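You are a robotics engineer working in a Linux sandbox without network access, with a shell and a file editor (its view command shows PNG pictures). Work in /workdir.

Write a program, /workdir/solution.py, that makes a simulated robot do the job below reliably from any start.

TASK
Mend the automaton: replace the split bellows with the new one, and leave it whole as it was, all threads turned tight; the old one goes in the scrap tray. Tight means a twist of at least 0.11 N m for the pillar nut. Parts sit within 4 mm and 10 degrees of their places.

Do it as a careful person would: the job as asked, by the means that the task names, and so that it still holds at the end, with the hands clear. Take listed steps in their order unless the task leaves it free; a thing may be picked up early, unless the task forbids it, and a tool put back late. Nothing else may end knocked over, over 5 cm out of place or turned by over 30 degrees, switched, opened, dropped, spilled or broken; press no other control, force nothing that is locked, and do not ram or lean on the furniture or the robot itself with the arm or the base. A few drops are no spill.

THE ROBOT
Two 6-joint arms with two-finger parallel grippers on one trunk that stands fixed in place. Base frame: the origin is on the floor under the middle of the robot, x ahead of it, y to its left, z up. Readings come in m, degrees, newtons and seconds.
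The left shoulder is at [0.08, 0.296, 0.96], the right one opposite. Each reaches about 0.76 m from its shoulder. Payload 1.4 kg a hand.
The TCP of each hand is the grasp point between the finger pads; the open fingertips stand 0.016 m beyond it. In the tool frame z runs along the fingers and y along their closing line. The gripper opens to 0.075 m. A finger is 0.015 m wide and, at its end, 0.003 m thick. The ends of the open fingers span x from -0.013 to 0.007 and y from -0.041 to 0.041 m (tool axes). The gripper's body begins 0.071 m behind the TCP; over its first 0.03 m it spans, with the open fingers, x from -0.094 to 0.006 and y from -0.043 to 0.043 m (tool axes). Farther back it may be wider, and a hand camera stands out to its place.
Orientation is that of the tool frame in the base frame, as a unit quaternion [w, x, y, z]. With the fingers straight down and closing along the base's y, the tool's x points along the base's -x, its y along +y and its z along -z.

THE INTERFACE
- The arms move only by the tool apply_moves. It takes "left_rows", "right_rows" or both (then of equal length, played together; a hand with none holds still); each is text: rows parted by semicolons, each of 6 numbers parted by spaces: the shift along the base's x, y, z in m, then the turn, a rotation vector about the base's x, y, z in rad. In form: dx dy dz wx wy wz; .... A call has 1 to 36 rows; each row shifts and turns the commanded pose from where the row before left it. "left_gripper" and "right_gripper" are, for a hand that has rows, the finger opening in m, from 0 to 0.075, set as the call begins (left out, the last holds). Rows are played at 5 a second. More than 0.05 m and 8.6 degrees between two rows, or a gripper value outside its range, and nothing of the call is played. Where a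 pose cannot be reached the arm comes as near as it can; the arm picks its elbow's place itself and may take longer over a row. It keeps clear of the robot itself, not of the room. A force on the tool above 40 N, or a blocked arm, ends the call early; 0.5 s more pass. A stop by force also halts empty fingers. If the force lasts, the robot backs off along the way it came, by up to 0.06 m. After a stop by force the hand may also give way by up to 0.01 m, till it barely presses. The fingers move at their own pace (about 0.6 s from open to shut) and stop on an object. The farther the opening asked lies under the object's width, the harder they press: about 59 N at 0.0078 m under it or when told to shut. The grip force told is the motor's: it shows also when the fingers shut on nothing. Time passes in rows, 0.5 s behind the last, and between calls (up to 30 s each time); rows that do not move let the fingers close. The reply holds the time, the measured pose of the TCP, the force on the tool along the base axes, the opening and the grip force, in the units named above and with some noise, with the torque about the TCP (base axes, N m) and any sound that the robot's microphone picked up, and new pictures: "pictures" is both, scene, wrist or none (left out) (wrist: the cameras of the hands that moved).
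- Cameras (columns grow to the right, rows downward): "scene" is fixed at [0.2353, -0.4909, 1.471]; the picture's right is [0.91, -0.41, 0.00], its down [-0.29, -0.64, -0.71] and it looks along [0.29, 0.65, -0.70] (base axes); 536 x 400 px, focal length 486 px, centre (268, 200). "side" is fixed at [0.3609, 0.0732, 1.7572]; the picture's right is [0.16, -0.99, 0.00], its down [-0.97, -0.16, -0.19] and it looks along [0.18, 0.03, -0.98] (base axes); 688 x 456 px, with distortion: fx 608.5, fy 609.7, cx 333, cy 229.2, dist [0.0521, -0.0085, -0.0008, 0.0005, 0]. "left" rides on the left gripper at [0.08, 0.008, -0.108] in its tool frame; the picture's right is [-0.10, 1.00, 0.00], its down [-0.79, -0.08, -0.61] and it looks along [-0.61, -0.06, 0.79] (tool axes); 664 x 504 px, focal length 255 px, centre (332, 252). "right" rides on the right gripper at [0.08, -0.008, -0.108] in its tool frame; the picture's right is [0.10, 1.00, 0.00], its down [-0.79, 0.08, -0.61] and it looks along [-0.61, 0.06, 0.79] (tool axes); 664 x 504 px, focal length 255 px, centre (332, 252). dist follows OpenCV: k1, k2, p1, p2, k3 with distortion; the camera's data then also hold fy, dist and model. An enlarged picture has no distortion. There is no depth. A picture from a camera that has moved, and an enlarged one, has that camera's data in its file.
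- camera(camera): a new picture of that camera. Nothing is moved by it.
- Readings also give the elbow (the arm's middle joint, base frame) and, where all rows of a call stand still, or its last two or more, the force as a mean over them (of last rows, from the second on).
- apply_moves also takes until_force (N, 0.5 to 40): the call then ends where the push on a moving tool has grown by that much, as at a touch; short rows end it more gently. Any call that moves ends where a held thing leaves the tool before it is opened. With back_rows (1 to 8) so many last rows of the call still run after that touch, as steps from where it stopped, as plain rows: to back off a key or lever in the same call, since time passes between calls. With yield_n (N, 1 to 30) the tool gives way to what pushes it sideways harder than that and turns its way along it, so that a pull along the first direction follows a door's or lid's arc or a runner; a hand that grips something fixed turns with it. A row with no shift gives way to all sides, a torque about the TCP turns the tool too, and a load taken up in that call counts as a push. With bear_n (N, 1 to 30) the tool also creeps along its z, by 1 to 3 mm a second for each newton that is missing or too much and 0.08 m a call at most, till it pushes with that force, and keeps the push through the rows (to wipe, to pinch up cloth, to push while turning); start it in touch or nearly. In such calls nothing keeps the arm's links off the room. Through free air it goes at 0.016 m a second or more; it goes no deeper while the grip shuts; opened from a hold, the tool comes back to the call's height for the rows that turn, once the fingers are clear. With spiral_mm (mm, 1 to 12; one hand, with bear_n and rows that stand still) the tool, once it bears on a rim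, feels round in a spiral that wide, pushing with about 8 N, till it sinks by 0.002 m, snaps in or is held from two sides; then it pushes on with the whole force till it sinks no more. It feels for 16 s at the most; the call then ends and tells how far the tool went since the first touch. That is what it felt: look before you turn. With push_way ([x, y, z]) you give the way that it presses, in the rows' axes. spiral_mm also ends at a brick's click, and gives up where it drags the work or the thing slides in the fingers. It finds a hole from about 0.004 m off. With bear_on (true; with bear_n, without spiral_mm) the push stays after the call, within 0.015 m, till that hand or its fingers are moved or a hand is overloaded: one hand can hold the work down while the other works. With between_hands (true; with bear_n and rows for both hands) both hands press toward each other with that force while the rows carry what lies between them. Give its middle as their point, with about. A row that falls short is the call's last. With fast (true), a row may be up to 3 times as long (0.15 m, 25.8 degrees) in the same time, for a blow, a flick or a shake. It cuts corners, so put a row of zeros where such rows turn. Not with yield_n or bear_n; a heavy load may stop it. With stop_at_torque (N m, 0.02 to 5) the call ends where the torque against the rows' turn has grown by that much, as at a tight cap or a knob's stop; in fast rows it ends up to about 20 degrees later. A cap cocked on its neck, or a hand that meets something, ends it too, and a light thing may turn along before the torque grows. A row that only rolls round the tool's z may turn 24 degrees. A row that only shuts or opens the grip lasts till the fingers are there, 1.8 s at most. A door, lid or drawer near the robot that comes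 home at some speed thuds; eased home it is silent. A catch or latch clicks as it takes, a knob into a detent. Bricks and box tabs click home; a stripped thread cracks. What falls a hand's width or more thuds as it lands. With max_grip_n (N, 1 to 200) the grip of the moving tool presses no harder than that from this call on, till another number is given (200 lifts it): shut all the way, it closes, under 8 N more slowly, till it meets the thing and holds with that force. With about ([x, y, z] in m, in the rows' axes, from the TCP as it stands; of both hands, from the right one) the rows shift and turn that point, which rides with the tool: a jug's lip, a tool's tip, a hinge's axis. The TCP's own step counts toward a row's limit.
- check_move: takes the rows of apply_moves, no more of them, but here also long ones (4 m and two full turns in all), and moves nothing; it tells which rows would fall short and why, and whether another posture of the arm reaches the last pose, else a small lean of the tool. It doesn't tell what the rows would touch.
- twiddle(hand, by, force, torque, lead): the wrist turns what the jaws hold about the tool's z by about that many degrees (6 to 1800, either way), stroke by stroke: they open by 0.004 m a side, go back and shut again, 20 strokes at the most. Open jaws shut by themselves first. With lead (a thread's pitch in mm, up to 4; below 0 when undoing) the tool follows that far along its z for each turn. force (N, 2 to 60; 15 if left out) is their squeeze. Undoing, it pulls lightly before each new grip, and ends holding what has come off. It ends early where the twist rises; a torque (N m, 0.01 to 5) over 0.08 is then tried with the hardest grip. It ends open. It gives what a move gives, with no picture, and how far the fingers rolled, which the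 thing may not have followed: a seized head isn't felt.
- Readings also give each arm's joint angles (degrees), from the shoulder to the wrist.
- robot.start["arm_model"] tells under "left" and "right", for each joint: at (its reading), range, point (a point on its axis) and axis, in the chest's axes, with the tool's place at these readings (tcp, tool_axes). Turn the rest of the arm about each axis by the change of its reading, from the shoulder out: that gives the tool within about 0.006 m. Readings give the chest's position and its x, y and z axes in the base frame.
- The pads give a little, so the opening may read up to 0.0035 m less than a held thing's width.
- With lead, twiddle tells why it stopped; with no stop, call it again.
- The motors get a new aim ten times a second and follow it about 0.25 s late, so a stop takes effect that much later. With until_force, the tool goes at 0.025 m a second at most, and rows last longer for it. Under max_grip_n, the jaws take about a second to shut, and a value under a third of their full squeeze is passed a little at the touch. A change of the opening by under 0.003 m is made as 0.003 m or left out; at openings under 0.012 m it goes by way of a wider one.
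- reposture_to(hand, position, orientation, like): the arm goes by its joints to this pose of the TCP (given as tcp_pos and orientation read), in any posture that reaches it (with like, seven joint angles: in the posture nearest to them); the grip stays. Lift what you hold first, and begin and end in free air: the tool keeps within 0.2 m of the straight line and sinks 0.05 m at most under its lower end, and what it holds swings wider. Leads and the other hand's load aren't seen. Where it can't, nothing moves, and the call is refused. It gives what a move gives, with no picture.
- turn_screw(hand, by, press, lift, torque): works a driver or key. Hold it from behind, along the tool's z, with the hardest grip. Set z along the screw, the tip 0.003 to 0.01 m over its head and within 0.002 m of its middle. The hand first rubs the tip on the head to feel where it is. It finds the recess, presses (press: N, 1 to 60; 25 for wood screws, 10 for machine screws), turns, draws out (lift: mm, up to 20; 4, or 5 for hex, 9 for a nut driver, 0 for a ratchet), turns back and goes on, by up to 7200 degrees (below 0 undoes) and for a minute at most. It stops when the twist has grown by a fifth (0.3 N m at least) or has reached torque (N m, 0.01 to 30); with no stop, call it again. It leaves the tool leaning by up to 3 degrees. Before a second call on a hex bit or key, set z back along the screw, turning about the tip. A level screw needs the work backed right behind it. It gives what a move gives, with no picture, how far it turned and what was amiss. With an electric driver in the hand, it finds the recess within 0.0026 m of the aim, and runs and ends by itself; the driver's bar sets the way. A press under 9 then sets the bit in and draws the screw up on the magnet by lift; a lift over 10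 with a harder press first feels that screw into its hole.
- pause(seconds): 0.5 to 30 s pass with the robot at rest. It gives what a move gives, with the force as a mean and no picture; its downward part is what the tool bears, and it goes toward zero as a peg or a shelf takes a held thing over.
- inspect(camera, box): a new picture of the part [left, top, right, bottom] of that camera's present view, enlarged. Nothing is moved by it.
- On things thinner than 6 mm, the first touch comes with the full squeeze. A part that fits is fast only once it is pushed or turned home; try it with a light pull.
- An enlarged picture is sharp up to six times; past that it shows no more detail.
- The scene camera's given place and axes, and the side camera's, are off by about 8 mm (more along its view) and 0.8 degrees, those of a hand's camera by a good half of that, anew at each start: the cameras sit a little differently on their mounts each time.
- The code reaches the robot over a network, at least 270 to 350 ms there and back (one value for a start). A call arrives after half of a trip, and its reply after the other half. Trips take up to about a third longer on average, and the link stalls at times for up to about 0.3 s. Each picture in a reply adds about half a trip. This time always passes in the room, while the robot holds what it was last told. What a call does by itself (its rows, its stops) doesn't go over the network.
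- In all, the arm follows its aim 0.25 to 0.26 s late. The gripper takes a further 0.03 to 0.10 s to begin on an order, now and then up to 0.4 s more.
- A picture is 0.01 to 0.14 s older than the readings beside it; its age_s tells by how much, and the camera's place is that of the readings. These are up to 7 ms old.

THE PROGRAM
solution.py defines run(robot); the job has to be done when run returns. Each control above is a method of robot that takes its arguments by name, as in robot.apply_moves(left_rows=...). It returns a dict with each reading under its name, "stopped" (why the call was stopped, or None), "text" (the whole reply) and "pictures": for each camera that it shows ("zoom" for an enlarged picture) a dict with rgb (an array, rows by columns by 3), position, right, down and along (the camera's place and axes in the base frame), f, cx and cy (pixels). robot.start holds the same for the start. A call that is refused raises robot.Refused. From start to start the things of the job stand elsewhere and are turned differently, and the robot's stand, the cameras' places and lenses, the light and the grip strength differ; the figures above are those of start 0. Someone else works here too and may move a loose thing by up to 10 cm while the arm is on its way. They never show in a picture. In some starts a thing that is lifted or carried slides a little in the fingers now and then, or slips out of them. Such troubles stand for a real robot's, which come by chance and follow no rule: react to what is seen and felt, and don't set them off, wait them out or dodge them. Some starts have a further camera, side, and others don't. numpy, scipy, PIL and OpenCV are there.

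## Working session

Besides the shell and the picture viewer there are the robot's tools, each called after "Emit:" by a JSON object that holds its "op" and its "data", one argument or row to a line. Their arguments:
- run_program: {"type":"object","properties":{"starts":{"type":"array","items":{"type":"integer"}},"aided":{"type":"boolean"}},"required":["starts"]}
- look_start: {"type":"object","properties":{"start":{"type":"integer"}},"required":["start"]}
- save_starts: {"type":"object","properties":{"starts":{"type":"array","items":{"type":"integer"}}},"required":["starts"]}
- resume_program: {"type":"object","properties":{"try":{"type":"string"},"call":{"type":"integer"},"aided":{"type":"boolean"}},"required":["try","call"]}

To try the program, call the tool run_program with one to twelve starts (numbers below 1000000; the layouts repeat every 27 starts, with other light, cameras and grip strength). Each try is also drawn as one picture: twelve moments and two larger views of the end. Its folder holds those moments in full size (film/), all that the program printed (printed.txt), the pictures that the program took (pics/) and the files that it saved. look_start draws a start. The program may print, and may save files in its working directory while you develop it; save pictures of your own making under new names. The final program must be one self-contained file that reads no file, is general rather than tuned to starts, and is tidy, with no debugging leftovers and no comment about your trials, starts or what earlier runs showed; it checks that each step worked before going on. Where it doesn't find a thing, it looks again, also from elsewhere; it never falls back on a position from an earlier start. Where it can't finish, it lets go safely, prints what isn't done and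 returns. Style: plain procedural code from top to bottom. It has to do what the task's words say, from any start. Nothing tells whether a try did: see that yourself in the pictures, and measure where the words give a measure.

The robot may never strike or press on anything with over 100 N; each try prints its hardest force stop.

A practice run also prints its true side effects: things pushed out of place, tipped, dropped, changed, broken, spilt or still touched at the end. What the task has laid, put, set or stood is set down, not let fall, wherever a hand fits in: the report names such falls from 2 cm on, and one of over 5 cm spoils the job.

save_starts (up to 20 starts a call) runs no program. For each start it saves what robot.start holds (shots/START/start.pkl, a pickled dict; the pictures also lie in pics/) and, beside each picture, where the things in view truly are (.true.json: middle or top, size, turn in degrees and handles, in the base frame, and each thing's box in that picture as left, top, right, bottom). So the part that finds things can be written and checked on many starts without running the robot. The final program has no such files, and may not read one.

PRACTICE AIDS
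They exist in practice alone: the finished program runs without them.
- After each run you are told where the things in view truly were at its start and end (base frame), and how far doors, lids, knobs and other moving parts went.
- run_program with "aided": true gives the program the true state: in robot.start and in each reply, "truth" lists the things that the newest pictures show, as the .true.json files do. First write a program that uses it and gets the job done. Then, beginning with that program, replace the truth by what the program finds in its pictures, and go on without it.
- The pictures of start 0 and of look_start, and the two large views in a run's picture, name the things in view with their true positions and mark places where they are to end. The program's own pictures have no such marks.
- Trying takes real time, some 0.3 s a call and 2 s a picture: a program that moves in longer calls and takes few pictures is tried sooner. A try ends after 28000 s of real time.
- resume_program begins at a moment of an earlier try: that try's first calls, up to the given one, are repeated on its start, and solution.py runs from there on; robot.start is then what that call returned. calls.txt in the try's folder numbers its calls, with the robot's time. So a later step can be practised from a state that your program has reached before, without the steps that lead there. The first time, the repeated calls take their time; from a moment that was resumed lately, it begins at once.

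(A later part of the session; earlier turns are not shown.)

```bash
cd /workdir && cat src/a_geometry.py src/b_models.py src/c_vision.py
```

```text
"""Mend the singing-bird automaton by changing its bellows.

Poses are 4 x 4 matrices; lengths are in metres and angles, unless they are
rotation vectors, in degrees. Every thing is a set of convex solids whose edges
are fitted to the pictures of the hand cameras.
"""
import cv2
import numpy as np
from scipy.linalg import block_diag
from scipy.spatial import ConvexHull
from scipy.spatial.transform import Rotation


class Mishap(Exception):
    """A step did not go as it should."""


class Impasse(Exception):
    """A step has failed again and again."""


# ---------------------------------------------------------------- poses

def frame(position=(0, 0, 0), turn=(0, 0, 0)):
    pose = np.eye(4)
    pose[:3, :3] = Rotation.from_rotvec(turn).as_matrix()
    pose[:3, 3] = position
    return pose


def from_axes(position, axes):
    return frame(position, Rotation.from_matrix(np.transpose(axes)).as_rotvec())


def upright(position, yaw=0):
    return frame(position, (0, 0, np.radians(yaw)))


def inv(pose):
    return np.linalg.inv(pose)


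def apply(pose, points):
    return np.asarray(points) @ pose[:3, :3].T + pose[:3, 3]


def turn_of(pose):
    return Rotation.from_matrix(pose[:3, :3]).as_rotvec()


def yaw_of(pose):
    return np.degrees(np.arctan2(-pose[0, 1], pose[1, 1]))


def difference(start, end):
    """The shift and the turn, in base axes, that lead from one pose to another."""
    return np.r_[end[:3, 3] - start[:3, 3], turn_of(end @ inv(start))]


def changed(pose, change):
    result = frame(turn=change[3:]) @ pose
    result[:3, 3] = pose[:3, 3] + change[:3]
    return result


def between(start, end, share):
    """A pose on the way from one to another; the yaw never passes through the back."""
    first, last = [inv(upright(pose[:3, 3], yaw_of(pose))) @ pose for pose in (start, end)]
    place = (1 - share) * start[:3, 3] + share * end[:3, 3]
    yaw = (1 - share) * yaw_of(start) + share * yaw_of(end)
    return upright(place, yaw) @ changed(first, share * difference(first, last))


def raised(pose, height):
    return frame((0, 0, height)) @ pose


def levelled(pose, pivot):
    """A pose turned upright about a point."""
    return frame(pivot, np.cross(pose[:3, 2], (0, 0, 1))) @ frame(-pivot) @ pose


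def norm(vectors):
    return np.linalg.norm(vectors, axis=-1)


PINCH = frame((0, 0, .010))


def grasp(position, yaw, tilt):
    """The tool's pose that pinches at a place, with the fingers leaning out along `yaw`."""
    return upright(position, yaw) @ frame(turn=(0, np.radians(180 - tilt), 0)) @ inv(PINCH)


def swung(angle):
    """A turn about the line along which the fingers pinch, in the tool's frame."""
    return PINCH @ frame(turn=(0, np.radians(angle), 0)) @ inv(PINCH)


# ---------------------------------------------------------------- solids

def solid(points, colour):
    """A convex body. With no colour it only hides what lies behind it."""
    points = np.array(points, float)
    hull = ConvexHull(points)
    normals = hull.equations[:, :3]
    edges = np.array([(i, j, *np.delete(corners, k))
                      for i, corners in enumerate(hull.simplices)
                      for k, j in enumerate(hull.neighbors[i])
                      if j > i and normals[i] @ normals[j] < .9999])
    planes = np.unique(hull.equations.round(7), axis=0)
    top, side = colour or np.full((2, 3), np.nan)
    return dict(planes=planes, ends=points[edges[:, 2:]], normals=normals[edges[:, :2]],
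                colours=np.where(planes[:, 2:3] > .7, top, side), colour=colour)


def corners(half_x, half_y, heights, at=(0, 0)):
    return np.array([(at[0] + a * half_x, at[1] + b * half_y, z)
                     for a in (-1, 1) for b in (-1, 1) for z in heights])


def box(half_x, half_y, heights, colour, at=(0, 0)):
    return solid(corners(half_x, half_y, heights, at), colour)


def rod(radius, heights, colour, at=(0, 0)):
    return solid([(at[0] + radius * np.cos(a), at[1] + radius * np.sin(a), z)
                  for a in np.arange(32) * np.pi / 16 for z in heights], colour)


def rounded_sheet(half_x, half_y, heights, radius, colour):
    angles = np.radians([0, 30, 60, 90])
    return solid(np.vstack([corners(half_x - radius * (1 - np.cos(a)), half_y - radius * (1 - np.sin(a)), heights)
                            for a in angles]), colour)


def rounded_box(half_x, half_y, height, radius, colour):
    angles = np.radians([0, 30, 60, 90])
    ways = np.array([(np.cos(a) * np.cos(b), np.sin(a) * np.cos(b), np.sin(b))
                     for a in angles for b in angles])
    octant = np.array([half_x, half_y, height / 2]) - radius + radius * ways
    signs = corners(1, 1, (-1, 1))
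    return solid(np.vstack([octant * sign for sign in signs]) + (0, 0, height / 2), colour)


def placed(solids, pose):
    result = []
    for body in solids:
        normals = body['planes'][:, :3] @ pose[:3, :3].T
        planes = np.c_[normals, body['planes'][:, 3] - normals @ pose[:3, 3]]
        result.append(dict(body, planes=planes, ends=apply(pose, body['ends']),
                           normals=body['normals'] @ pose[:3, :3].T))
    return result


def points_of(solids):
    return np.vstack([body['ends'].reshape(-1, 3) for body in solids])


def grounded(solids, pose):
    """A pose shifted so that the solids rest on the ground, over the origin."""
    points = apply(pose, points_of(solids))
    return frame(-(points.min(0) + points.max(0) * (1, 1, 0)) / (2, 2, 1)) @ pose


def edge_points(solids, grid):
    ends = np.vstack([body['ends'] for body in solids])
    shares = np.linspace(0, 1, 25)[:, None, None]
    points = (ends[:, 0] + shares * (ends[:, 1] - ends[:, 0])).reshape(-1, 3)
    return points[np.unique(np.round(points / grid) @ (1, 1e4, 1e8), return_index=True)[1]]


def distance_to(solids, points):
    """Roughly how far each point lies outside the nearest of the solids."""
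    return np.min([(points @ body['planes'][:, :3].T + body['planes'][:, 3]).max(1)
                   for body in solids], axis=0)


# ---------------------------------------------------------------- the things

# Colours of top and side faces: log red/green, log green/blue, log brightness.
TABLE = (-.05, -.05, .3)
WOOD = ((.32, .2, -.35), (.25, .1, -.5))
BRASS = ((.35, .87, .1), (.43, 1.05, -.2))
LABEL = ((.25, .54, -.18),) * 2
STEEL = ((.15, .2, .2), (.18, .27, 0))
PINE = ((.36, .55, .4), (.38, .55, .05))
PIPE = ((.35, .87, -.1), (.5, .95, -.25))
NEW_FOLDS = ((.11, .22, .35),) * 2
OLD_FOLDS = ((.29, .26, -.85),) * 2
RIM = ((.1, .14, .6),) * 2
TIN = ((.1, .14, -.1),) * 2
BORE = ((.3, .5, -1.2), BRASS[1])

# Places in the bed's frame: its origin is on the table, x away from the label.
PILLAR_Y = .062
FLOOR_Z = .024
PLATE_Z = .0606
NUT_Z = .0643
STUD_TOP_Z = .078
BOSS_Y = .012
BELLOWS_Y = -.036
PITCH = .0008
THREAD = .005
NUT_PINCH = (0, 0, .012)
ANY_YAW = range(0, 360, 15)
LOW_TILTS = range(-35, 41, 5)  # how far the hand can lean when it works on the table's top


def bed_solids():
    solids = [rounded_box(.055, .085, .021, .005, WOOD),
              box(.045, .075, (.021, FLOOR_Z), BRASS),
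              box(.0002, .0352, (.0039, .0166), LABEL, (-.055, 0)),
              box(.0255, .0205, (FLOOR_Z, .031), None, (0, BELLOWS_Y))]
    for radius, at in ((.025, (.008, .03)), (.012, (-.011, -.002))):
        solids += [rod(radius, (FLOOR_Z, .031), None, at), rod(.007, (.031, .045), None, at),
                   rod(.0025, (.045, .06), None, at)]
    for y in (-PILLAR_Y, PILLAR_Y):
        solids += [rod(.0038, (FLOOR_Z, PLATE_Z), BRASS, (0, y)),
                   rod(.0024, (PLATE_Z, STUD_TOP_Z), STEEL, (0, y))]
    return solids


def plate_solids():
    return [box(.023, .0724, (0, .0037), BRASS),
            rod(.0101, (.0037, .0174), BRASS, (0, BOSS_Y))]


def finch_solids():
    balls = ((-.0155, .059, .0085), (-.003, .043, .012), (.026, .022, .003), (0, .021, .005))
    ways = np.vstack([np.eye(3), -np.eye(3), corners(1, 1, (-1, 1)) / np.sqrt(3)])
    return [solid(np.vstack([(x, BOSS_Y, z) + (radius + .002) * ways for x, z, radius in balls]), None)]


def nut_solids():
    return [rod(.0126, (.0057, .0149), BRASS), rod(.0067, (0, .0057), BRASS), rod(.0028, (-.0001, .015), BORE)]


def bellows_solids(folds):
    return [box(.022, .017, (0, .0045), PINE), box(.0215, .0165, (.0045, .027), folds),
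            box(.022, .017, (.027, .034), PINE), rod(.0032, (.034, .051), PIPE)]


def tray_solids():
    return [rounded_sheet(.066, .051, (.0205, .0215), .01, RIM),
            rounded_sheet(.0636, .0486, (.021, .0216), .0076, TIN),
            box(.06, .045, (0, .0205), (TABLE, TABLE))]


def hand_solids(gap):
    """The two fingers, the gripper's body and the camera, in the tool's frame."""
    sections = [(.0165, -.007, .0033), (-.002, -.026, .007), (-.08, -.105, .029)]
    fingers = [solid([(x, side * (gap / 2 + y), z) for z, back, thickness in sections[k:k + 2]
                      for x, y in ((.007, -.0005), (.007, thickness), (back, -.0005), (back, .6 * thickness))], None)
               for side in (-1, 1) for k in (0, 1)]
    return fingers + [box(.06, .06, (-.13, -.064), None, (-.045, 0)),
                      box(.06, .035, (-.18, -.09), None, (.06, 0))]


def round_holds(pinch, tilts):
    return [(3 * tilt, grasp(pinch, yaw, tilt)) for tilt in tilts for yaw in ANY_YAW]


def plate_holds():
    """Holds across the plate, as near to its middle as the finch allows, the firmest first."""
    holds = []
    for rank, tilt in enumerate((0, 5, 10, -20, -25, -30, 15, 20, -15)):
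        lean = np.radians(abs(tilt))
        y, yaw = (-.009 - .065 * np.tan(lean), -90) if tilt >= 0 else (.031, 90)
        holds.append((100 * rank, grasp((0, y, .0065 * np.cos(lean) + .007 * np.sin(lean) - .003), yaw, tilt)))
    return holds


def standing(solids, turns, holds=()):
    """A stance: the thing's solids, the yaws at which it looks different, its holds and its own axis."""
    return dict(solids=solids, turns=turns, holds=holds, axis=np.array([0., 0., 1.]))


def lying(solids, lean, roll, pinch, opening):
    """The stance of a thing that has fallen over; the holds that lie most along its axis cost least."""
    pose = grounded(solids, frame(turn=(0, np.radians(lean), 0)) @ upright((0, 0, 0), roll))
    solids = [solid(apply(pose, points_of([body])), body['colour']) for body in solids]
    pinch, axis = np.maximum(apply(pose, pinch), (-1, -1, .0105)), pose[:3, 2]
    fingers, points = hand_solids(opening), edge_points(solids, .002)
    holds = [grasp(pinch, yaw, tilt) for yaw in (ANY_YAW if lean == 180 else (0, 180)) for tilt in LOW_TILTS]
    holds = [(10 * np.degrees(np.arccos(-hold[:3, 2] @ axis * .999)), hold) for hold in holds
             if distance_to(fingers, apply(inv(hold), points)).min() > 0]
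    return dict(solids=solids, turns=(0,) if lean == 180 else ANY_YAW, holds=holds, axis=axis)


# Each kind of part has its stances, its grip, the height over its seat at which it meets its
# guide (entry) and comes to rest when it is let go (proud), and the yaws at which it fits.

def nut_kind():
    stances = [standing(nut_solids(), (0,), round_holds(NUT_PINCH, range(15, 36, 5)))]
    stances += [lying(nut_solids(), lean, 0, (0, 0, .0105), .032) for lean in (45, 90, 180)]
    return dict(stances=stances, width=.025, opening=.032, weight=0, entry=.0137, proud=THREAD, yaws=ANY_YAW)


def plate_kind():
    stances = [standing(plate_solids(), ANY_YAW, plate_holds())]
    return dict(stances=stances, width=.046, opening=.062, weight=3, entry=.0174, proud=0, yaws=(0,))


def bellows_kind(folds):
    stances = [standing(bellows_solids(folds), range(0, 180, 15), round_holds((0, 0, .0435), range(20, 46, 5)))]
    stances += [lying(bellows_solids(folds), 90, roll, (0, 0, .047), .022) for roll in (0, 90)]
    return dict(stances=stances, width=.0064, opening=.022, weight=0, entry=.007, proud=0, yaws=(0, 180))


def add_thing(job, name, pose, parent, stances, **traits):
    """A thing rides on its parent, another thing or a hand; with none it is on the table."""
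    job['things'][name] = dict(stances[0], name=name, pose=pose, parent=parent, stances=stances, **traits)
    return job['things'][name]


def stands(thing):
    return thing['axis'][2] == 1


def where(thing):
    return thing['pose'] if thing['parent'] is None else where(thing['parent']) @ thing['pose']


def put(thing, pose, parent=None):
    thing.update(parent=parent, pose=pose if parent is None else inv(where(parent)) @ pose)


def rides_on(thing, other):
    return thing is other or (thing['parent'] is not None and rides_on(thing['parent'], other))


def solids_of(things, view):
    return [body for thing in things for body in placed(thing['solids'], inv(view) @ where(thing))]


def with_riders(job, thing):
    return [other for other in job['things'].values() if rides_on(other, thing)]


def all_but(job, thing):
    return [other for other in job['things'].values() if not rides_on(other, thing)]


# ---------------------------------------------------------------- fitting edges in pictures

COLOUR_WEIGHT = np.array([2., 1., .7], np.float32)


def camera_pose(picture):
    return from_axes(picture['position'], [picture['right'], picture['down'], picture['along']])


def pixels(picture, points):
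    centre = (picture['cx'] - .5, picture['cy'] - .5)
    return points[..., :2] / np.maximum(points[..., 2:], 1e-3) * picture['f'] + centre


def rays(picture, spots):
    centre = (picture['cx'] - .5, picture['cy'] - .5)
    return np.concatenate([(spots - centre) / picture['f'], np.ones_like(spots[..., :1])], -1)


def in_picture(picture, spots):
    height, width = picture['rgb'].shape[:2]
    return (spots > 4).all(-1) & (spots < (width - 5, height - 5)).all(-1)


def tones(picture):
    if 'tones' not in picture:
        light = cv2.GaussianBlur(picture['rgb'].astype(np.float32), (0, 0), .8) + 10
        red, green, blue = cv2.split(light)
        picture['tones'] = np.log(np.dstack([red / green, green / blue, light.mean(2) / 100]))
    return picture['tones']


def sample(image, spots):
    spots = spots.astype(np.float32)
    return cv2.remap(image, spots[..., 0], spots[..., 1], cv2.INTER_LINEAR,
                     borderMode=cv2.BORDER_REPLICATE)


def cast(solids, ways):
    """The depth and the colour that rays from the origin meet."""
    depth = np.full(len(ways), 9.)
    colour = np.tile(TABLE, (len(ways), 1))
    for body in solids:
        slope = ways @ body['planes'][:, :3].T
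        slope[np.abs(slope) < 1e-9] = 1e-9
        reach = -body['planes'][:, 3] / slope
        entries = np.where(slope < 0, reach, -9)
        entry = entries.max(1)
        hit = (entry < np.where(slope > 0, reach, 9).min(1)) & (entry > 0) & (entry < depth)
        depth[hit] = entry[hit]
        colour[hit] = body['colours'][entries[hit].argmax(1)]
    return depth, colour


def outline(solids, spacing):
    """Points on the silhouettes and creases that face the origin, with their directions."""
    points, ways = [], []
    for body in solids:
        front = np.einsum('ijk,ik->ij', body['normals'], body['ends'][:, 0]) < 0
        sharp = np.einsum('ik,ik->i', body['normals'][:, 0], body['normals'][:, 1]) < .6
        ends = body['ends'][(front[:, 0] != front[:, 1]) | (front[:, 0] & sharp)]
        if body['colour'] and len(ends):
            lengths = norm(ends[:, 1] - ends[:, 0])
            along = (ends[:, 1] - ends[:, 0]) / lengths[:, None]
            total = np.cumsum(lengths)
            marks = np.arange(spacing / 2, total[-1], spacing)
            edge = np.searchsorted(total, marks)
            points.append(ends[edge, 1] - along[edge] * (total[edge] - marks)[:, None])
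            ways.append(along[edge])
    return np.vstack(points), np.vstack(ways)


def normals_at(picture, points, ways):
    along = pixels(picture, points + 1e-4 * ways) - pixels(picture, points)
    return along[:, ::-1] * (1, -1) / np.maximum(norm(along), 1e-9)[:, None]


def expected_edges(picture, solids, pose, others, spacing):
    """Visible edge points: in the thing's frame, as pixels, their normals and colour steps."""
    seen = placed(solids, pose)
    points, ways = outline(seen, spacing)
    spots, normals = pixels(picture, points), normals_at(picture, points, ways)
    keep = (points[:, 2] > .02) & in_picture(picture, spots)
    points, spots, normals = points[keep], spots[keep], normals[keep]
    before, on, after = [cast(seen + others, rays(picture, spots + side * normals))
                         for side in (-1.5, 0, 1.5)]
    steps = (after[1] - before[1]) * COLOUR_WEIGHT
    keep = (on[0] > points[:, 2] - .0008) & (np.nan_to_num(norm(steps)) > .15)
    return apply(inv(pose), points[keep]), spots[keep], normals[keep], steps[keep]


def seek_edges(picture, spots, normals, steps, reach):
    """How far along each normal the expected colour step lies, and a weight for it."""
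    offsets = np.arange(-reach - 2, reach + 3)
    lines = sample(tones(picture), spots[:, None] + normals[:, None] * offsets[:, None])
    rise = np.einsum('ijk,ik->ij', (lines[:, 2:] - lines[:, :-2]) * COLOUR_WEIGHT,
                     steps / norm(steps)[:, None] ** 2)
    middle = rise[:, 1:-1]
    peak = (middle >= rise[:, :-2]) & (middle >= rise[:, 2:])
    score = np.minimum(middle, .6) * np.exp(-.5 * (offsets[2:-2] / reach) ** 2) * peak
    best = score.argmax(1)
    a, b, c = [rise[np.arange(len(spots)), best + k] for k in range(3)]
    fraction = np.clip(.5 * (a - c) / np.minimum(a - 2 * b + c, -1e-6), -.5, .5)
    return offsets[best + 2] + fraction, (score.max(1) > .1) * np.minimum(norm(steps), .8)


def refine(pose, misses, weights, prior, spread):
    """Robust least squares for a pose that is known beforehand to within `spread`."""
    stiffness = 1 / np.square(spread)
    for rounds in range(8):
        miss = misses(pose)
        slopes = np.array([misses(pose @ frame(e[:3], e[3:])) - miss
                           for e in np.eye(6) * 1e-5]).T / 1e-5
        weighted = slopes.T * .3 * weights / (1 + miss ** 2) ** (1 if rounds < 3 else 1.5)
        off = inv(prior) @ pose
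        change = -np.linalg.solve(weighted @ slopes + np.diag(stiffness),
                                  weighted @ miss + np.r_[off[:3, 3], turn_of(off)] * stiffness)
        pose = pose @ frame(change[:3], change[3:])
    return pose


def fit(picture, solids, others, prior, spread, start, reaches, spacing, least=20):
    """A thing's pose in the camera's frame, and the share of its edges that are found.

    The share is -1 if fewer than `least` points of its edges can be seen from here.
    """
    pose = start
    for reach in reaches:
        points, spots, normals, steps = expected_edges(picture, solids, pose, others, spacing)
        if len(points) < least:
            return pose, -1
        scale = picture['f'] / np.median(apply(pose, points)[:, 2])
        span = reach * scale
        offsets, weights = seek_edges(picture, spots, normals, steps, int(max(3, span)))
        found = spots + normals * offsets[:, None]

        def misses(trial):
            return ((pixels(picture, apply(trial, points)) - found) * normals).sum(1) / max(.7, span / 4)

        pose = refine(pose, misses, weights, prior, spread)
    close = np.abs(misses(pose)) * max(.7, span / 4) < max(2, .0008 * scale)
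    return pose, np.average((weights > 0) & close, weights=np.minimum(norm(steps), .8) ** 2)


def match(image, trials, across, steps):
    """How well each column of trial places shows the expected colour steps."""
    rise = np.einsum('ijk,ik->ij', sample(image, trials + across) - sample(image, trials - across),
                     steps / norm(steps)[:, None] ** 2)
    return np.average(np.clip(rise, -.2, .5), axis=0, weights=np.minimum(norm(steps), .8))


def slide(picture, solids, others, prior, spread, reach, spacing):
    """Slide a thing's outline over the picture, as far as `reach`, to where it matches best."""
    points, spots, normals, steps = expected_edges(picture, solids, prior, others, spacing)
    if len(points) < 10:
        return prior
    span = reach * picture['f'] / np.median(apply(prior, points)[:, 2])
    stride = max(2, span / 35)
    image = cv2.GaussianBlur(tones(picture), (0, 0), .75 * stride) * COLOUR_WEIGHT
    offsets = np.arange(-span, span + 1, stride)
    shifts = np.stack(np.meshgrid(offsets, offsets), -1).reshape(-1, 2)
    middle = spots.mean(0)
    matches = []
    for roll in (-4, 0, 4):
        for scale in (.94, 1, 1.06):
            shape = scale * (spots - middle) @ upright((0, 0, 0), roll)[:2, :2].T + middle
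            scores = match(image, shape[:, None] + shifts, stride * normals[:, None], steps)
            matches.append((scores.max(), shape + shifts[scores.argmax()]))
    found = max(matches, key=lambda pair: pair[0])[1]
    size = max(4, span)
    return refine(prior, lambda trial: (pixels(picture, apply(trial, points)) - found).ravel() / size,
                  size ** 2 / 4, prior, spread)


def unexplained(picture, known):
    """A wide picture's tones, balanced on the blue table and blank where known solids show."""
    image = tones(picture)
    bluest = image[image[..., 0] < np.percentile(image[..., 0], 25)]
    image = image - np.median(bluest, 0).astype(np.float32) + np.float32(TABLE)
    height, width = image.shape[:2]
    spots = np.stack(np.meshgrid(np.arange(0, width, 4), np.arange(0, height, 4)), -1) + 1.5
    hidden = cast(known, rays(picture, spots.reshape(-1, 2)))[0].reshape(spots.shape[:2]) < 9
    hidden = cv2.dilate(cv2.resize(hidden.astype(np.uint8), (width, height)), np.ones((7, 7)))
    image[hidden > 0] = np.nan
    image[[0, -1]] = image[:, [0, -1]] = np.nan
    return image


def likeness(found, expected):
    """How well colours agree; the strong ones vary the most with the light."""
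    slack = np.maximum(.6 * np.subtract(expected, TABLE), (.12, .16, .9)).astype(np.float32)
    return np.exp(-np.square((found - np.float32(expected)) / slack).sum(-1))


def comb(picture, image, view, stance, places, size):
    """The poses, in squares of the table round some places, at which a stance's colours match best."""
    marks = np.linspace(-size / 2, size / 2, 25)
    shifts = np.array([(x, y, 0) for x in marks for y in marks])
    spacing = norm(np.ptp(points_of(stance['solids']), axis=0)) / 20
    matches = []
    for place, yaw in [(place, yaw) for place in places for yaw in stance['turns']]:
        pose = inv(view) @ upright(place, yaw)
        solids = placed(stance['solids'], pose)
        points, ways = outline(solids, spacing)
        spots = pixels(picture, points)
        across = normals_at(picture, points, ways) * max(3, size / 32 * picture['f'] / pose[2, 3])
        colours = np.array([cast(solids, rays(picture, spots + side))[1] for side in (-across, across)])
        edge = np.nan_to_num(norm(colours[0] - colours[1])) > .3
        if edge.sum() < 10 or points[:, 2].min() < .02:
            continue
        trials = pixels(picture, points[edge, None] + shifts @ view[:3, :3])
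        scores = (likeness(sample(image, trials - across[edge, None]), colours[0, edge, None])
                  * likeness(sample(image, trials + across[edge, None]), colours[1, edge, None]))
        scores = np.nan_to_num(scores).mean(0)
        matches.append((scores.max(), upright(place + shifts[scores.argmax()], yaw)))
    best = []
    for score, pose in sorted(matches, key=lambda match: -match[0]):
        if score > .1 and all(norm(pose[:3, 3] - other[:3, 3]) > .03 for other in best):
            best.append(pose)
            if len(best) < 4: say('   comb %.2f' % score, stance['axis'].round(1), mm(pose)[[0, 1, 5]].round())  #dev
    return best
```

```bash
cd /workdir && cat src/d_arm.py src/e_sight.py
```

```text
# ---------------------------------------------------------------- the arms

JOINTS = [0, 1, 3, 4, 5, 6]
WIDE_OPEN = .075
FULL_GRIP = 200
MARKS_KEPT = 60


def new_hand(job, side):
    start = job['robot'].start
    picture = start['pictures'][side]
    hand = dict(name=side, parent=None, arm=start['arm_model'][side], chest=start['chest position'],
                lens={key: picture[key] for key in ('f', 'cx', 'cy')}, marks=[])
    take_reply(hand, start)
    hand.update(command=hand['reading'], mount=inv(camera_pose(picture)) @ hand['reading'])
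    return hand


def take_reply(hand, reply):
    side = hand['name']
    w, x, y, z = reply[side + '_orientation']
    hand.update(reading=frame(reply[side + '_tcp_pos'], Rotation.from_quat([x, y, z, w]).as_rotvec()),
                joints=np.array(reply[side + '_joint angles'])[JOINTS],
                gap=reply[side + '_finger_gap'], force=np.array(reply[side + '_force']),
                torque=np.array(reply[side + '_torque']))
    hand['pose'] = changed(hand['reading'], error_at(hand, hand['joints']))
    hand['reply'] = {k: v for k, v in reply.items() if k not in ('pictures', 'truth', 'arm_model')}  #dev


def forward(hand, joints):
    """The tool's pose at these joint angles, and its Jacobian."""
    arm, pose = hand['arm'], frame(hand['chest'])
    axes, pivots = [], []
    for i, angle in zip(JOINTS, joints):
        axis, pivot = np.array(arm['axis'][i]) / norm(arm['axis'][i]), np.array(arm['point'][i])
        axes.append(pose[:3, :3] @ axis)
        pivots.append(apply(pose, pivot))
        pose = pose @ frame(pivot, axis * np.radians(angle - arm['at'][i])) @ frame(-pivot)
    pose = pose @ from_axes(arm['tcp'], arm['tool_axes'])
    return pose, np.c_[np.cross(axes, pose[:3, 3] - np.array(pivots)), axes].T


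def inverse(hand, goal, joints):
    """Joint angles for a pose and how far they stay from their limits (below 0: out of reach)."""
    low, high = np.array(hand['arm']['range'])[JOINTS].T
    low[2] = 16
    for _ in range(30):
        pose, jacobian = forward(hand, joints)
        miss = difference(pose, goal)
        if np.abs(miss).max() < 2e-4:
            return joints, np.minimum(joints - low, high - joints).min()
        step = np.degrees(np.linalg.solve(jacobian.T @ jacobian + 1e-5 * np.eye(6), jacobian.T @ miss))
        joints = np.clip(joints + step * min(1, 20 / np.abs(step).max()), low, high)
    return joints, -1


def swing_effects(lever, shift, turn):
    """How a shift and a turn at one end of a lever show at its other end."""
    one = np.eye(3)
    return np.block([[one * shift, np.cross(one, lever).T * turn], [one * 0, one * turn]])


def posture(hand, joints):
    """How offsets of the joints, the shoulder and the tool would show at these joint angles."""
    pose, jacobian = forward(hand, joints)
    lever = pose[:3, 3] - np.add(hand['chest'], hand['arm']['point'][0])
    effects = np.c_[jacobian * .05, swing_effects(lever, .015, .025),
                    block_diag(pose[:3, :3] * .005, pose[:3, :3] * .01)]
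    return dict(joints=joints, effects=effects, count=len(hand['marks']))


def covariance(a, b):
    alike = np.exp(-.5 * np.sum(((a['joints'] - b['joints']) / (25, 25, 25, 25, 25, 50)) ** 2))
    lately = np.exp(-abs(a['count'] - b['count']) / 3)
    return a['effects'] @ b['effects'].T + np.diag(
        np.repeat([.003, .004], 3) ** 2 * alike + np.repeat([.0008, .002], 3) ** 2 * lately)


def add_mark(hand, true_pose, lever):
    """Learn how far the readings are off from one more sighting of the hand's true pose.

    `lever` leads to the hand from what it has seen: the longer, the less sure the sighting.
    """
    blur = swing_effects(lever, .0002, .002 + .04 * norm(lever))
    hand['marks'].append(dict(posture(hand, hand['joints']), noise=blur @ blur.T,
                              error=difference(hand['reading'], true_pose)))
    marks = hand['marks'][-MARKS_KEPT:]
    table = np.block([[covariance(a, b) for b in marks] for a in marks])
    hand['shares'] = np.linalg.solve(table + block_diag(*[mark['noise'] for mark in marks]),
                                     np.concatenate([mark['error'] for mark in marks]))
    hand['pose'] = changed(hand['reading'], error_at(hand, hand['joints']))


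def error_at(hand, joints):
    if not hand['marks']:
        return np.zeros(6)
    here = dict(posture(hand, joints), count=len(hand['marks']) - 1)
    return np.hstack([covariance(here, mark) for mark in hand['marks'][-MARKS_KEPT:]]) @ hand['shares']


def readings_for(hand, goals):
    """What the arm has to read at each of these true poses, and the least room at its joints."""
    joints, readings, least = hand['joints'] * (1, 1, 1, 1, 1, 0), [], np.inf
    for goal in goals:
        for _ in range(2):
            joints, room = inverse(hand, changed(goal, -error_at(hand, joints)), joints)
        readings.append(changed(goal, -error_at(hand, joints)))
        least = min(least, room)
    return readings, least


def lead_of(hand):
    """How far the command is ahead of the soft arm."""
    return difference(hand['reading'], hand['command'])


def play(job, hand, commands, gap=None, wait=0, rest=0, stride=.03, turn=7.5, **options):
    """Lead the commanded pose through these poses; True if nothing stopped the arm."""
    rows, last, lead = [np.zeros(6)] * wait, hand['command'], lead_of(hand)
    for command in commands:
        change = difference(last, command)
        count = int(np.ceil(max(norm(change[:3]) / stride, np.degrees(norm(change[3:])) / turn, .1)))
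        rows += [change / count] * count
        last = command
    rows += [np.zeros(6)] * rest
    if gap is not None:
        options[hand['name'] + '_gripper'] = float(gap)
    for first in range(0, len(rows), 36):
        options[hand['name'] + '_rows'] = ';'.join(
            ' '.join('%.6f' % value for value in row) for row in rows[first:first + 36])
        reply = job['robot'].apply_moves(**options)
        take_reply(hand, reply)
        if reply['stopped'] or 'short by' in reply['text']:
            say('STOP', reply['stopped'], [l for l in reply['text'].split('\n') if 'short by' in l])  #dev
            hand['command'] = hand['reading'] if reply['stopped'] else changed(hand['reading'], lead)
            return False
    hand['command'] = last
    return True


def travel(job, hand, *goals, **options):
    return play(job, hand, readings_for(hand, goals)[0], **options)


def nudge(job, hand, goal, share=1., **options):
    """Move the command by what the hand still lacks, which keeps up its lead on the soft arm."""
    lack = difference(hand['reading'], readings_for(hand, [goal])[0][0])
    return play(job, hand, [changed(hand['command'], share * lack)], **options)


def settle(job, hand, goal, within=.0006):
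    for _ in range(6):
        lack = difference(hand['pose'], goal)
        if norm(lack[:2]) < within and abs(lack[2]) < 2 * within:
            return
        nudge(job, hand, goal, .6)


def set_fingers(job, hand, gap, force=30):
    return play(job, hand, [], gap=gap, rest=1, max_grip_n=force)


# ---------------------------------------------------------------- looking with a hand's camera

GOOD_FIT = .72
SURE_FIT = .82
ON_TABLE = (.01, .01, .006, .04, .04, .2)
WHOLE_VIEW = corners(9, 9, (1,))
NEAR = (.005, .015)
FAR = (.012, .025, .05)


def eye(hand):
    return hand['pose'] @ inv(hand['mount'])


def zoom(job, hand, points):
    """An enlarged picture round some points that are given in the camera's frame."""
    whole = 2 * np.array([hand['lens']['cx'], hand['lens']['cy']])
    spots = np.clip(pixels(hand['lens'], points), 0, whole)
    low, high = spots.min(0), spots.max(0)
    size = whole * np.clip(((high - low + 16) / whole).max(), 1 / 6, 1)
    corner = np.clip((low + high - size) / 2, 0, whole - size)
    reply = job['robot'].inspect(camera=hand['name'], box=[int(v) for v in np.r_[corner, corner + size]])
    keep_picture(job, hand, reply)  #dev
    return reply['pictures']['zoom']


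def fingertip_picture(job, hand):
    return zoom(job, hand, apply(hand['mount'], corners(.016, .054, (.004, .028), (.006, 0))))


def calibrate(hand, pictures):
    """Find the camera's true place on the hand from the two fingertips; True if they agree.

    The fingers are dark and stay where they are from picture to picture, so the
    brightest value of each pixel leaves them on a clean ground.
    """
    light = np.max([cv2.GaussianBlur(p['rgb'].mean(2).astype(np.float32), (0, 0), .7) for p in pictures], 0)
    mount, half = hand['mount'], hand['gap'] / 2 + .00185
    offsets = np.arange(-.014, .014, .0001)
    tips = []
    for y in (-half, half):
        grid = apply(mount, (.006, y, .016) + offsets[None, :, None] * (0, 1, 0)
                     - offsets[:, None, None] * (.8, 0, .6))
        patch = sample(light, pixels(pictures[0], grid))
        level = (np.percentile(patch[-15:], 15) + np.percentile(patch[:100], 25)) / 2
        labels = cv2.connectedComponents((patch < level).astype(np.uint8))[1]
        if not labels[-1].any():
            return False
        rows, columns = np.nonzero(labels == np.bincount(labels[-1][labels[-1] > 0]).argmax())
        tips.append(grid[rows.min(), int(round(columns[rows < rows.min() + 5].mean()))])
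    span = (tips[1] - tips[0]) @ mount[:3, :3]
    say('tips', span * 1000)  #dev
    if norm(span[::2]) > .0012 or abs(span[1] / (2 * half) - 1) > .11:
        return False
    hand['mount'] = mount.copy()
    hand['mount'][:3, 3] = np.mean(tips, 0) * 2 * half / norm(span) - mount[:3, :3] @ (.006, 0, .016)
    say('mount', mm(inv(mount) @ hand['mount']))  #dev
    return True


def in_view(job, hand, things):
    """The solids of these things and of the hand itself, in the camera's frame."""
    return solids_of(things, eye(hand)) + placed(hand_solids(hand['gap']), hand['mount'])


def measure(job, hand, thing, spread, reach, least):
    """Fit a thing to a new picture: the share of its edges that are found, and its pose.

    `spread` is how well its place and its turn are known, `reach` how far off it is
    looked for, and `least` how many points of its edges have to be in view.
    """
    solids = solids_of(with_riders(job, thing), where(thing))
    others = in_view(job, hand, all_but(job, thing))
    prior = inv(eye(hand)) @ where(thing)
    spread = np.repeat(spread, 6 // len(spread))
    extent = points_of([body for body in solids if body['colour']])
    spacing = norm(np.ptp(extent, axis=0)) / 100
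    stages = np.array([2.2, 1.4, .7, .4]) * max(spacing, .001)
    picture = zoom(job, hand, apply(prior, extent + np.sign(extent - extent.mean(0)) * (reach + .001)))
    pose, quality = fit(picture, solids, others, prior, spread, prior, stages, spacing, least)
    if 0 <= quality < .95:
        start = slide(picture, solids, others, prior, spread, reach, 2 * spacing)
        other = fit(picture, solids, others, prior, spread, start, stages, spacing, least)
        if other[1] > quality + .02:
            pose, quality = other
    note_fit(job, hand, thing, picture, solids, others, prior, pose, quality, reach)  #dev
    return quality, eye(hand) @ pose


def look_at(job, hand, thing, spread, reaches, least=80, if_hidden=None):
    """A thing's pose as seen now, or None; `if_hidden` where too little of it is in view."""
    for reach in reaches:
        quality, pose = measure(job, hand, thing, spread, reach, least)
        if quality > GOOD_FIT:
            return pose
    return if_hidden if quality < 0 else None


def sight_bed(job, hand, reaches=NEAR):
    """Learn the hand's true pose from the bed, or the bed's new place if it was moved."""
    bed = job['things']['bed']
    seen = look_at(job, hand, bed, (.02, .1), reaches, 150)
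    if seen is None:
        return False
    from_bed = inv(seen) @ hand['pose']
    nearest = frame(np.clip(from_bed[:3, 3], (-.055, -.085, 0), (.055, .085, .08)))
    lever = hand['pose'][:3, 3] - (seen @ nearest)[:3, 3]
    surprise = np.abs(difference(where(bed) @ nearest, seen @ nearest))
    limit = (.012 if len(hand['marks']) > 3 else .04) + .04 * norm(lever)
    if surprise[2] > limit:
        return False
    if norm(surprise[:2]) > limit or surprise[5] > 7 * limit:
        seen = levelled(seen, hand['pose'][:3, 3])
        put(bed, raised(seen, where(bed)[2, 3] - seen[2, 3]))
        say('BED MOVED', mm(where(bed)))  #dev
    add_mark(hand, where(bed) @ from_bed, lever)
    return True


def sight_loose(job, hand, thing, reaches=NEAR):
    """Learn where a thing stands on the table."""
    seen = look_at(job, hand, thing, ON_TABLE, reaches)
    if seen is not None:
        put(thing, levelled(seen, hand['pose'][:3, 3]))
    return seen is not None


def locate(job, hand, thing, reaches=NEAR):
    if rides_on(thing, job['things']['bed']):
        if not sight_bed(job, hand, reaches):
            raise Mishap('the bed is not where it was')
    elif not sight_loose(job, hand, thing, reaches):
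        raise Mishap(f"the {thing['name']} is not where it was")


def table_picture(job, hand, points, known):
    """A picture round some points in the camera's frame, and its tones where no known thing shows."""
    picture = zoom(job, hand, points)
    return picture, unexplained(picture, in_view(job, hand, known))


def scan_table(job, hand):
    """Note which of the table's cells in view are bare."""
    picture, image = table_picture(job, hand, WHOLE_VIEW, job['things'].values())
    bare = likeness(sample(image, pixels(picture, apply(inv(eye(hand)), job['cells']))), TABLE)
    job['bare'] = np.where(np.isnan(bare), job['bare'], bare > .25)
    LOG[-1]['bare'] = job['bare']  #dev


def in_sight(job, hand, solids, others):
    """The share of some solids, given in the base frame, that the camera sees past other things."""
    points = apply(inv(eye(hand)), edge_points(solids, .004))
    middle = np.array([hand['lens']['cx'], hand['lens']['cy']])
    inside = (np.abs(pixels(hand['lens'], points) - middle) < middle).all(1)
    return np.mean(inside & (cast(in_view(job, hand, others), points / points[:, 2:])[0] > points[:, 2]))


def recognise(job, hand, thing, place):
    """Look closely at a place on the table; True if the thing stands or lies there in plain view."""
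    others = all_but(job, thing)
    size = norm(np.ptp(points_of(thing['solids']), axis=0)) / 2 + .02
    picture, image = table_picture(job, hand, apply(inv(eye(hand)), place + corners(size, size, (0, .03))), others)
    best, known = SURE_FIT, dict(thing)
    for stance in thing['stances']:
        for pose in comb(picture, image, eye(hand), stance, [place], .03)[:1]:
            if in_sight(job, hand, placed(stance['solids'], pose), others) > .8:
                thing.update(stance, pose=pose, parent=None)
                quality, seen = measure(job, hand, thing, ON_TABLE if hand['marks'] else (.02, .1), .015, 200)
                if quality > best:
                    best, known = quality, dict(thing, pose=levelled(seen, hand['pose'][:3, 3]))
    thing.update(known)
    return best > SURE_FIT


def spot(job, hand, thing, centre, reach):
    """Search the table round a place for a thing, as far as it is in view."""
    picture, image = table_picture(job, hand, WHOLE_VIEW, all_but(job, thing))
    marks = np.arange(-reach, reach + .01, .1)
    places = [centre + (x, y, 0) for x in marks for y in marks if .15 < centre[0] + x < .85]
    tried = []
    for stance in thing['stances']:
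        for pose in comb(picture, image, eye(hand), stance, places, .1)[:3]:
            if all(norm(pose[:3, 3] - place) > .02 for place in tried):
                if recognise(job, hand, thing, pose[:3, 3]):
                    return True
                tried.append(pose[:3, 3])
    return False
```

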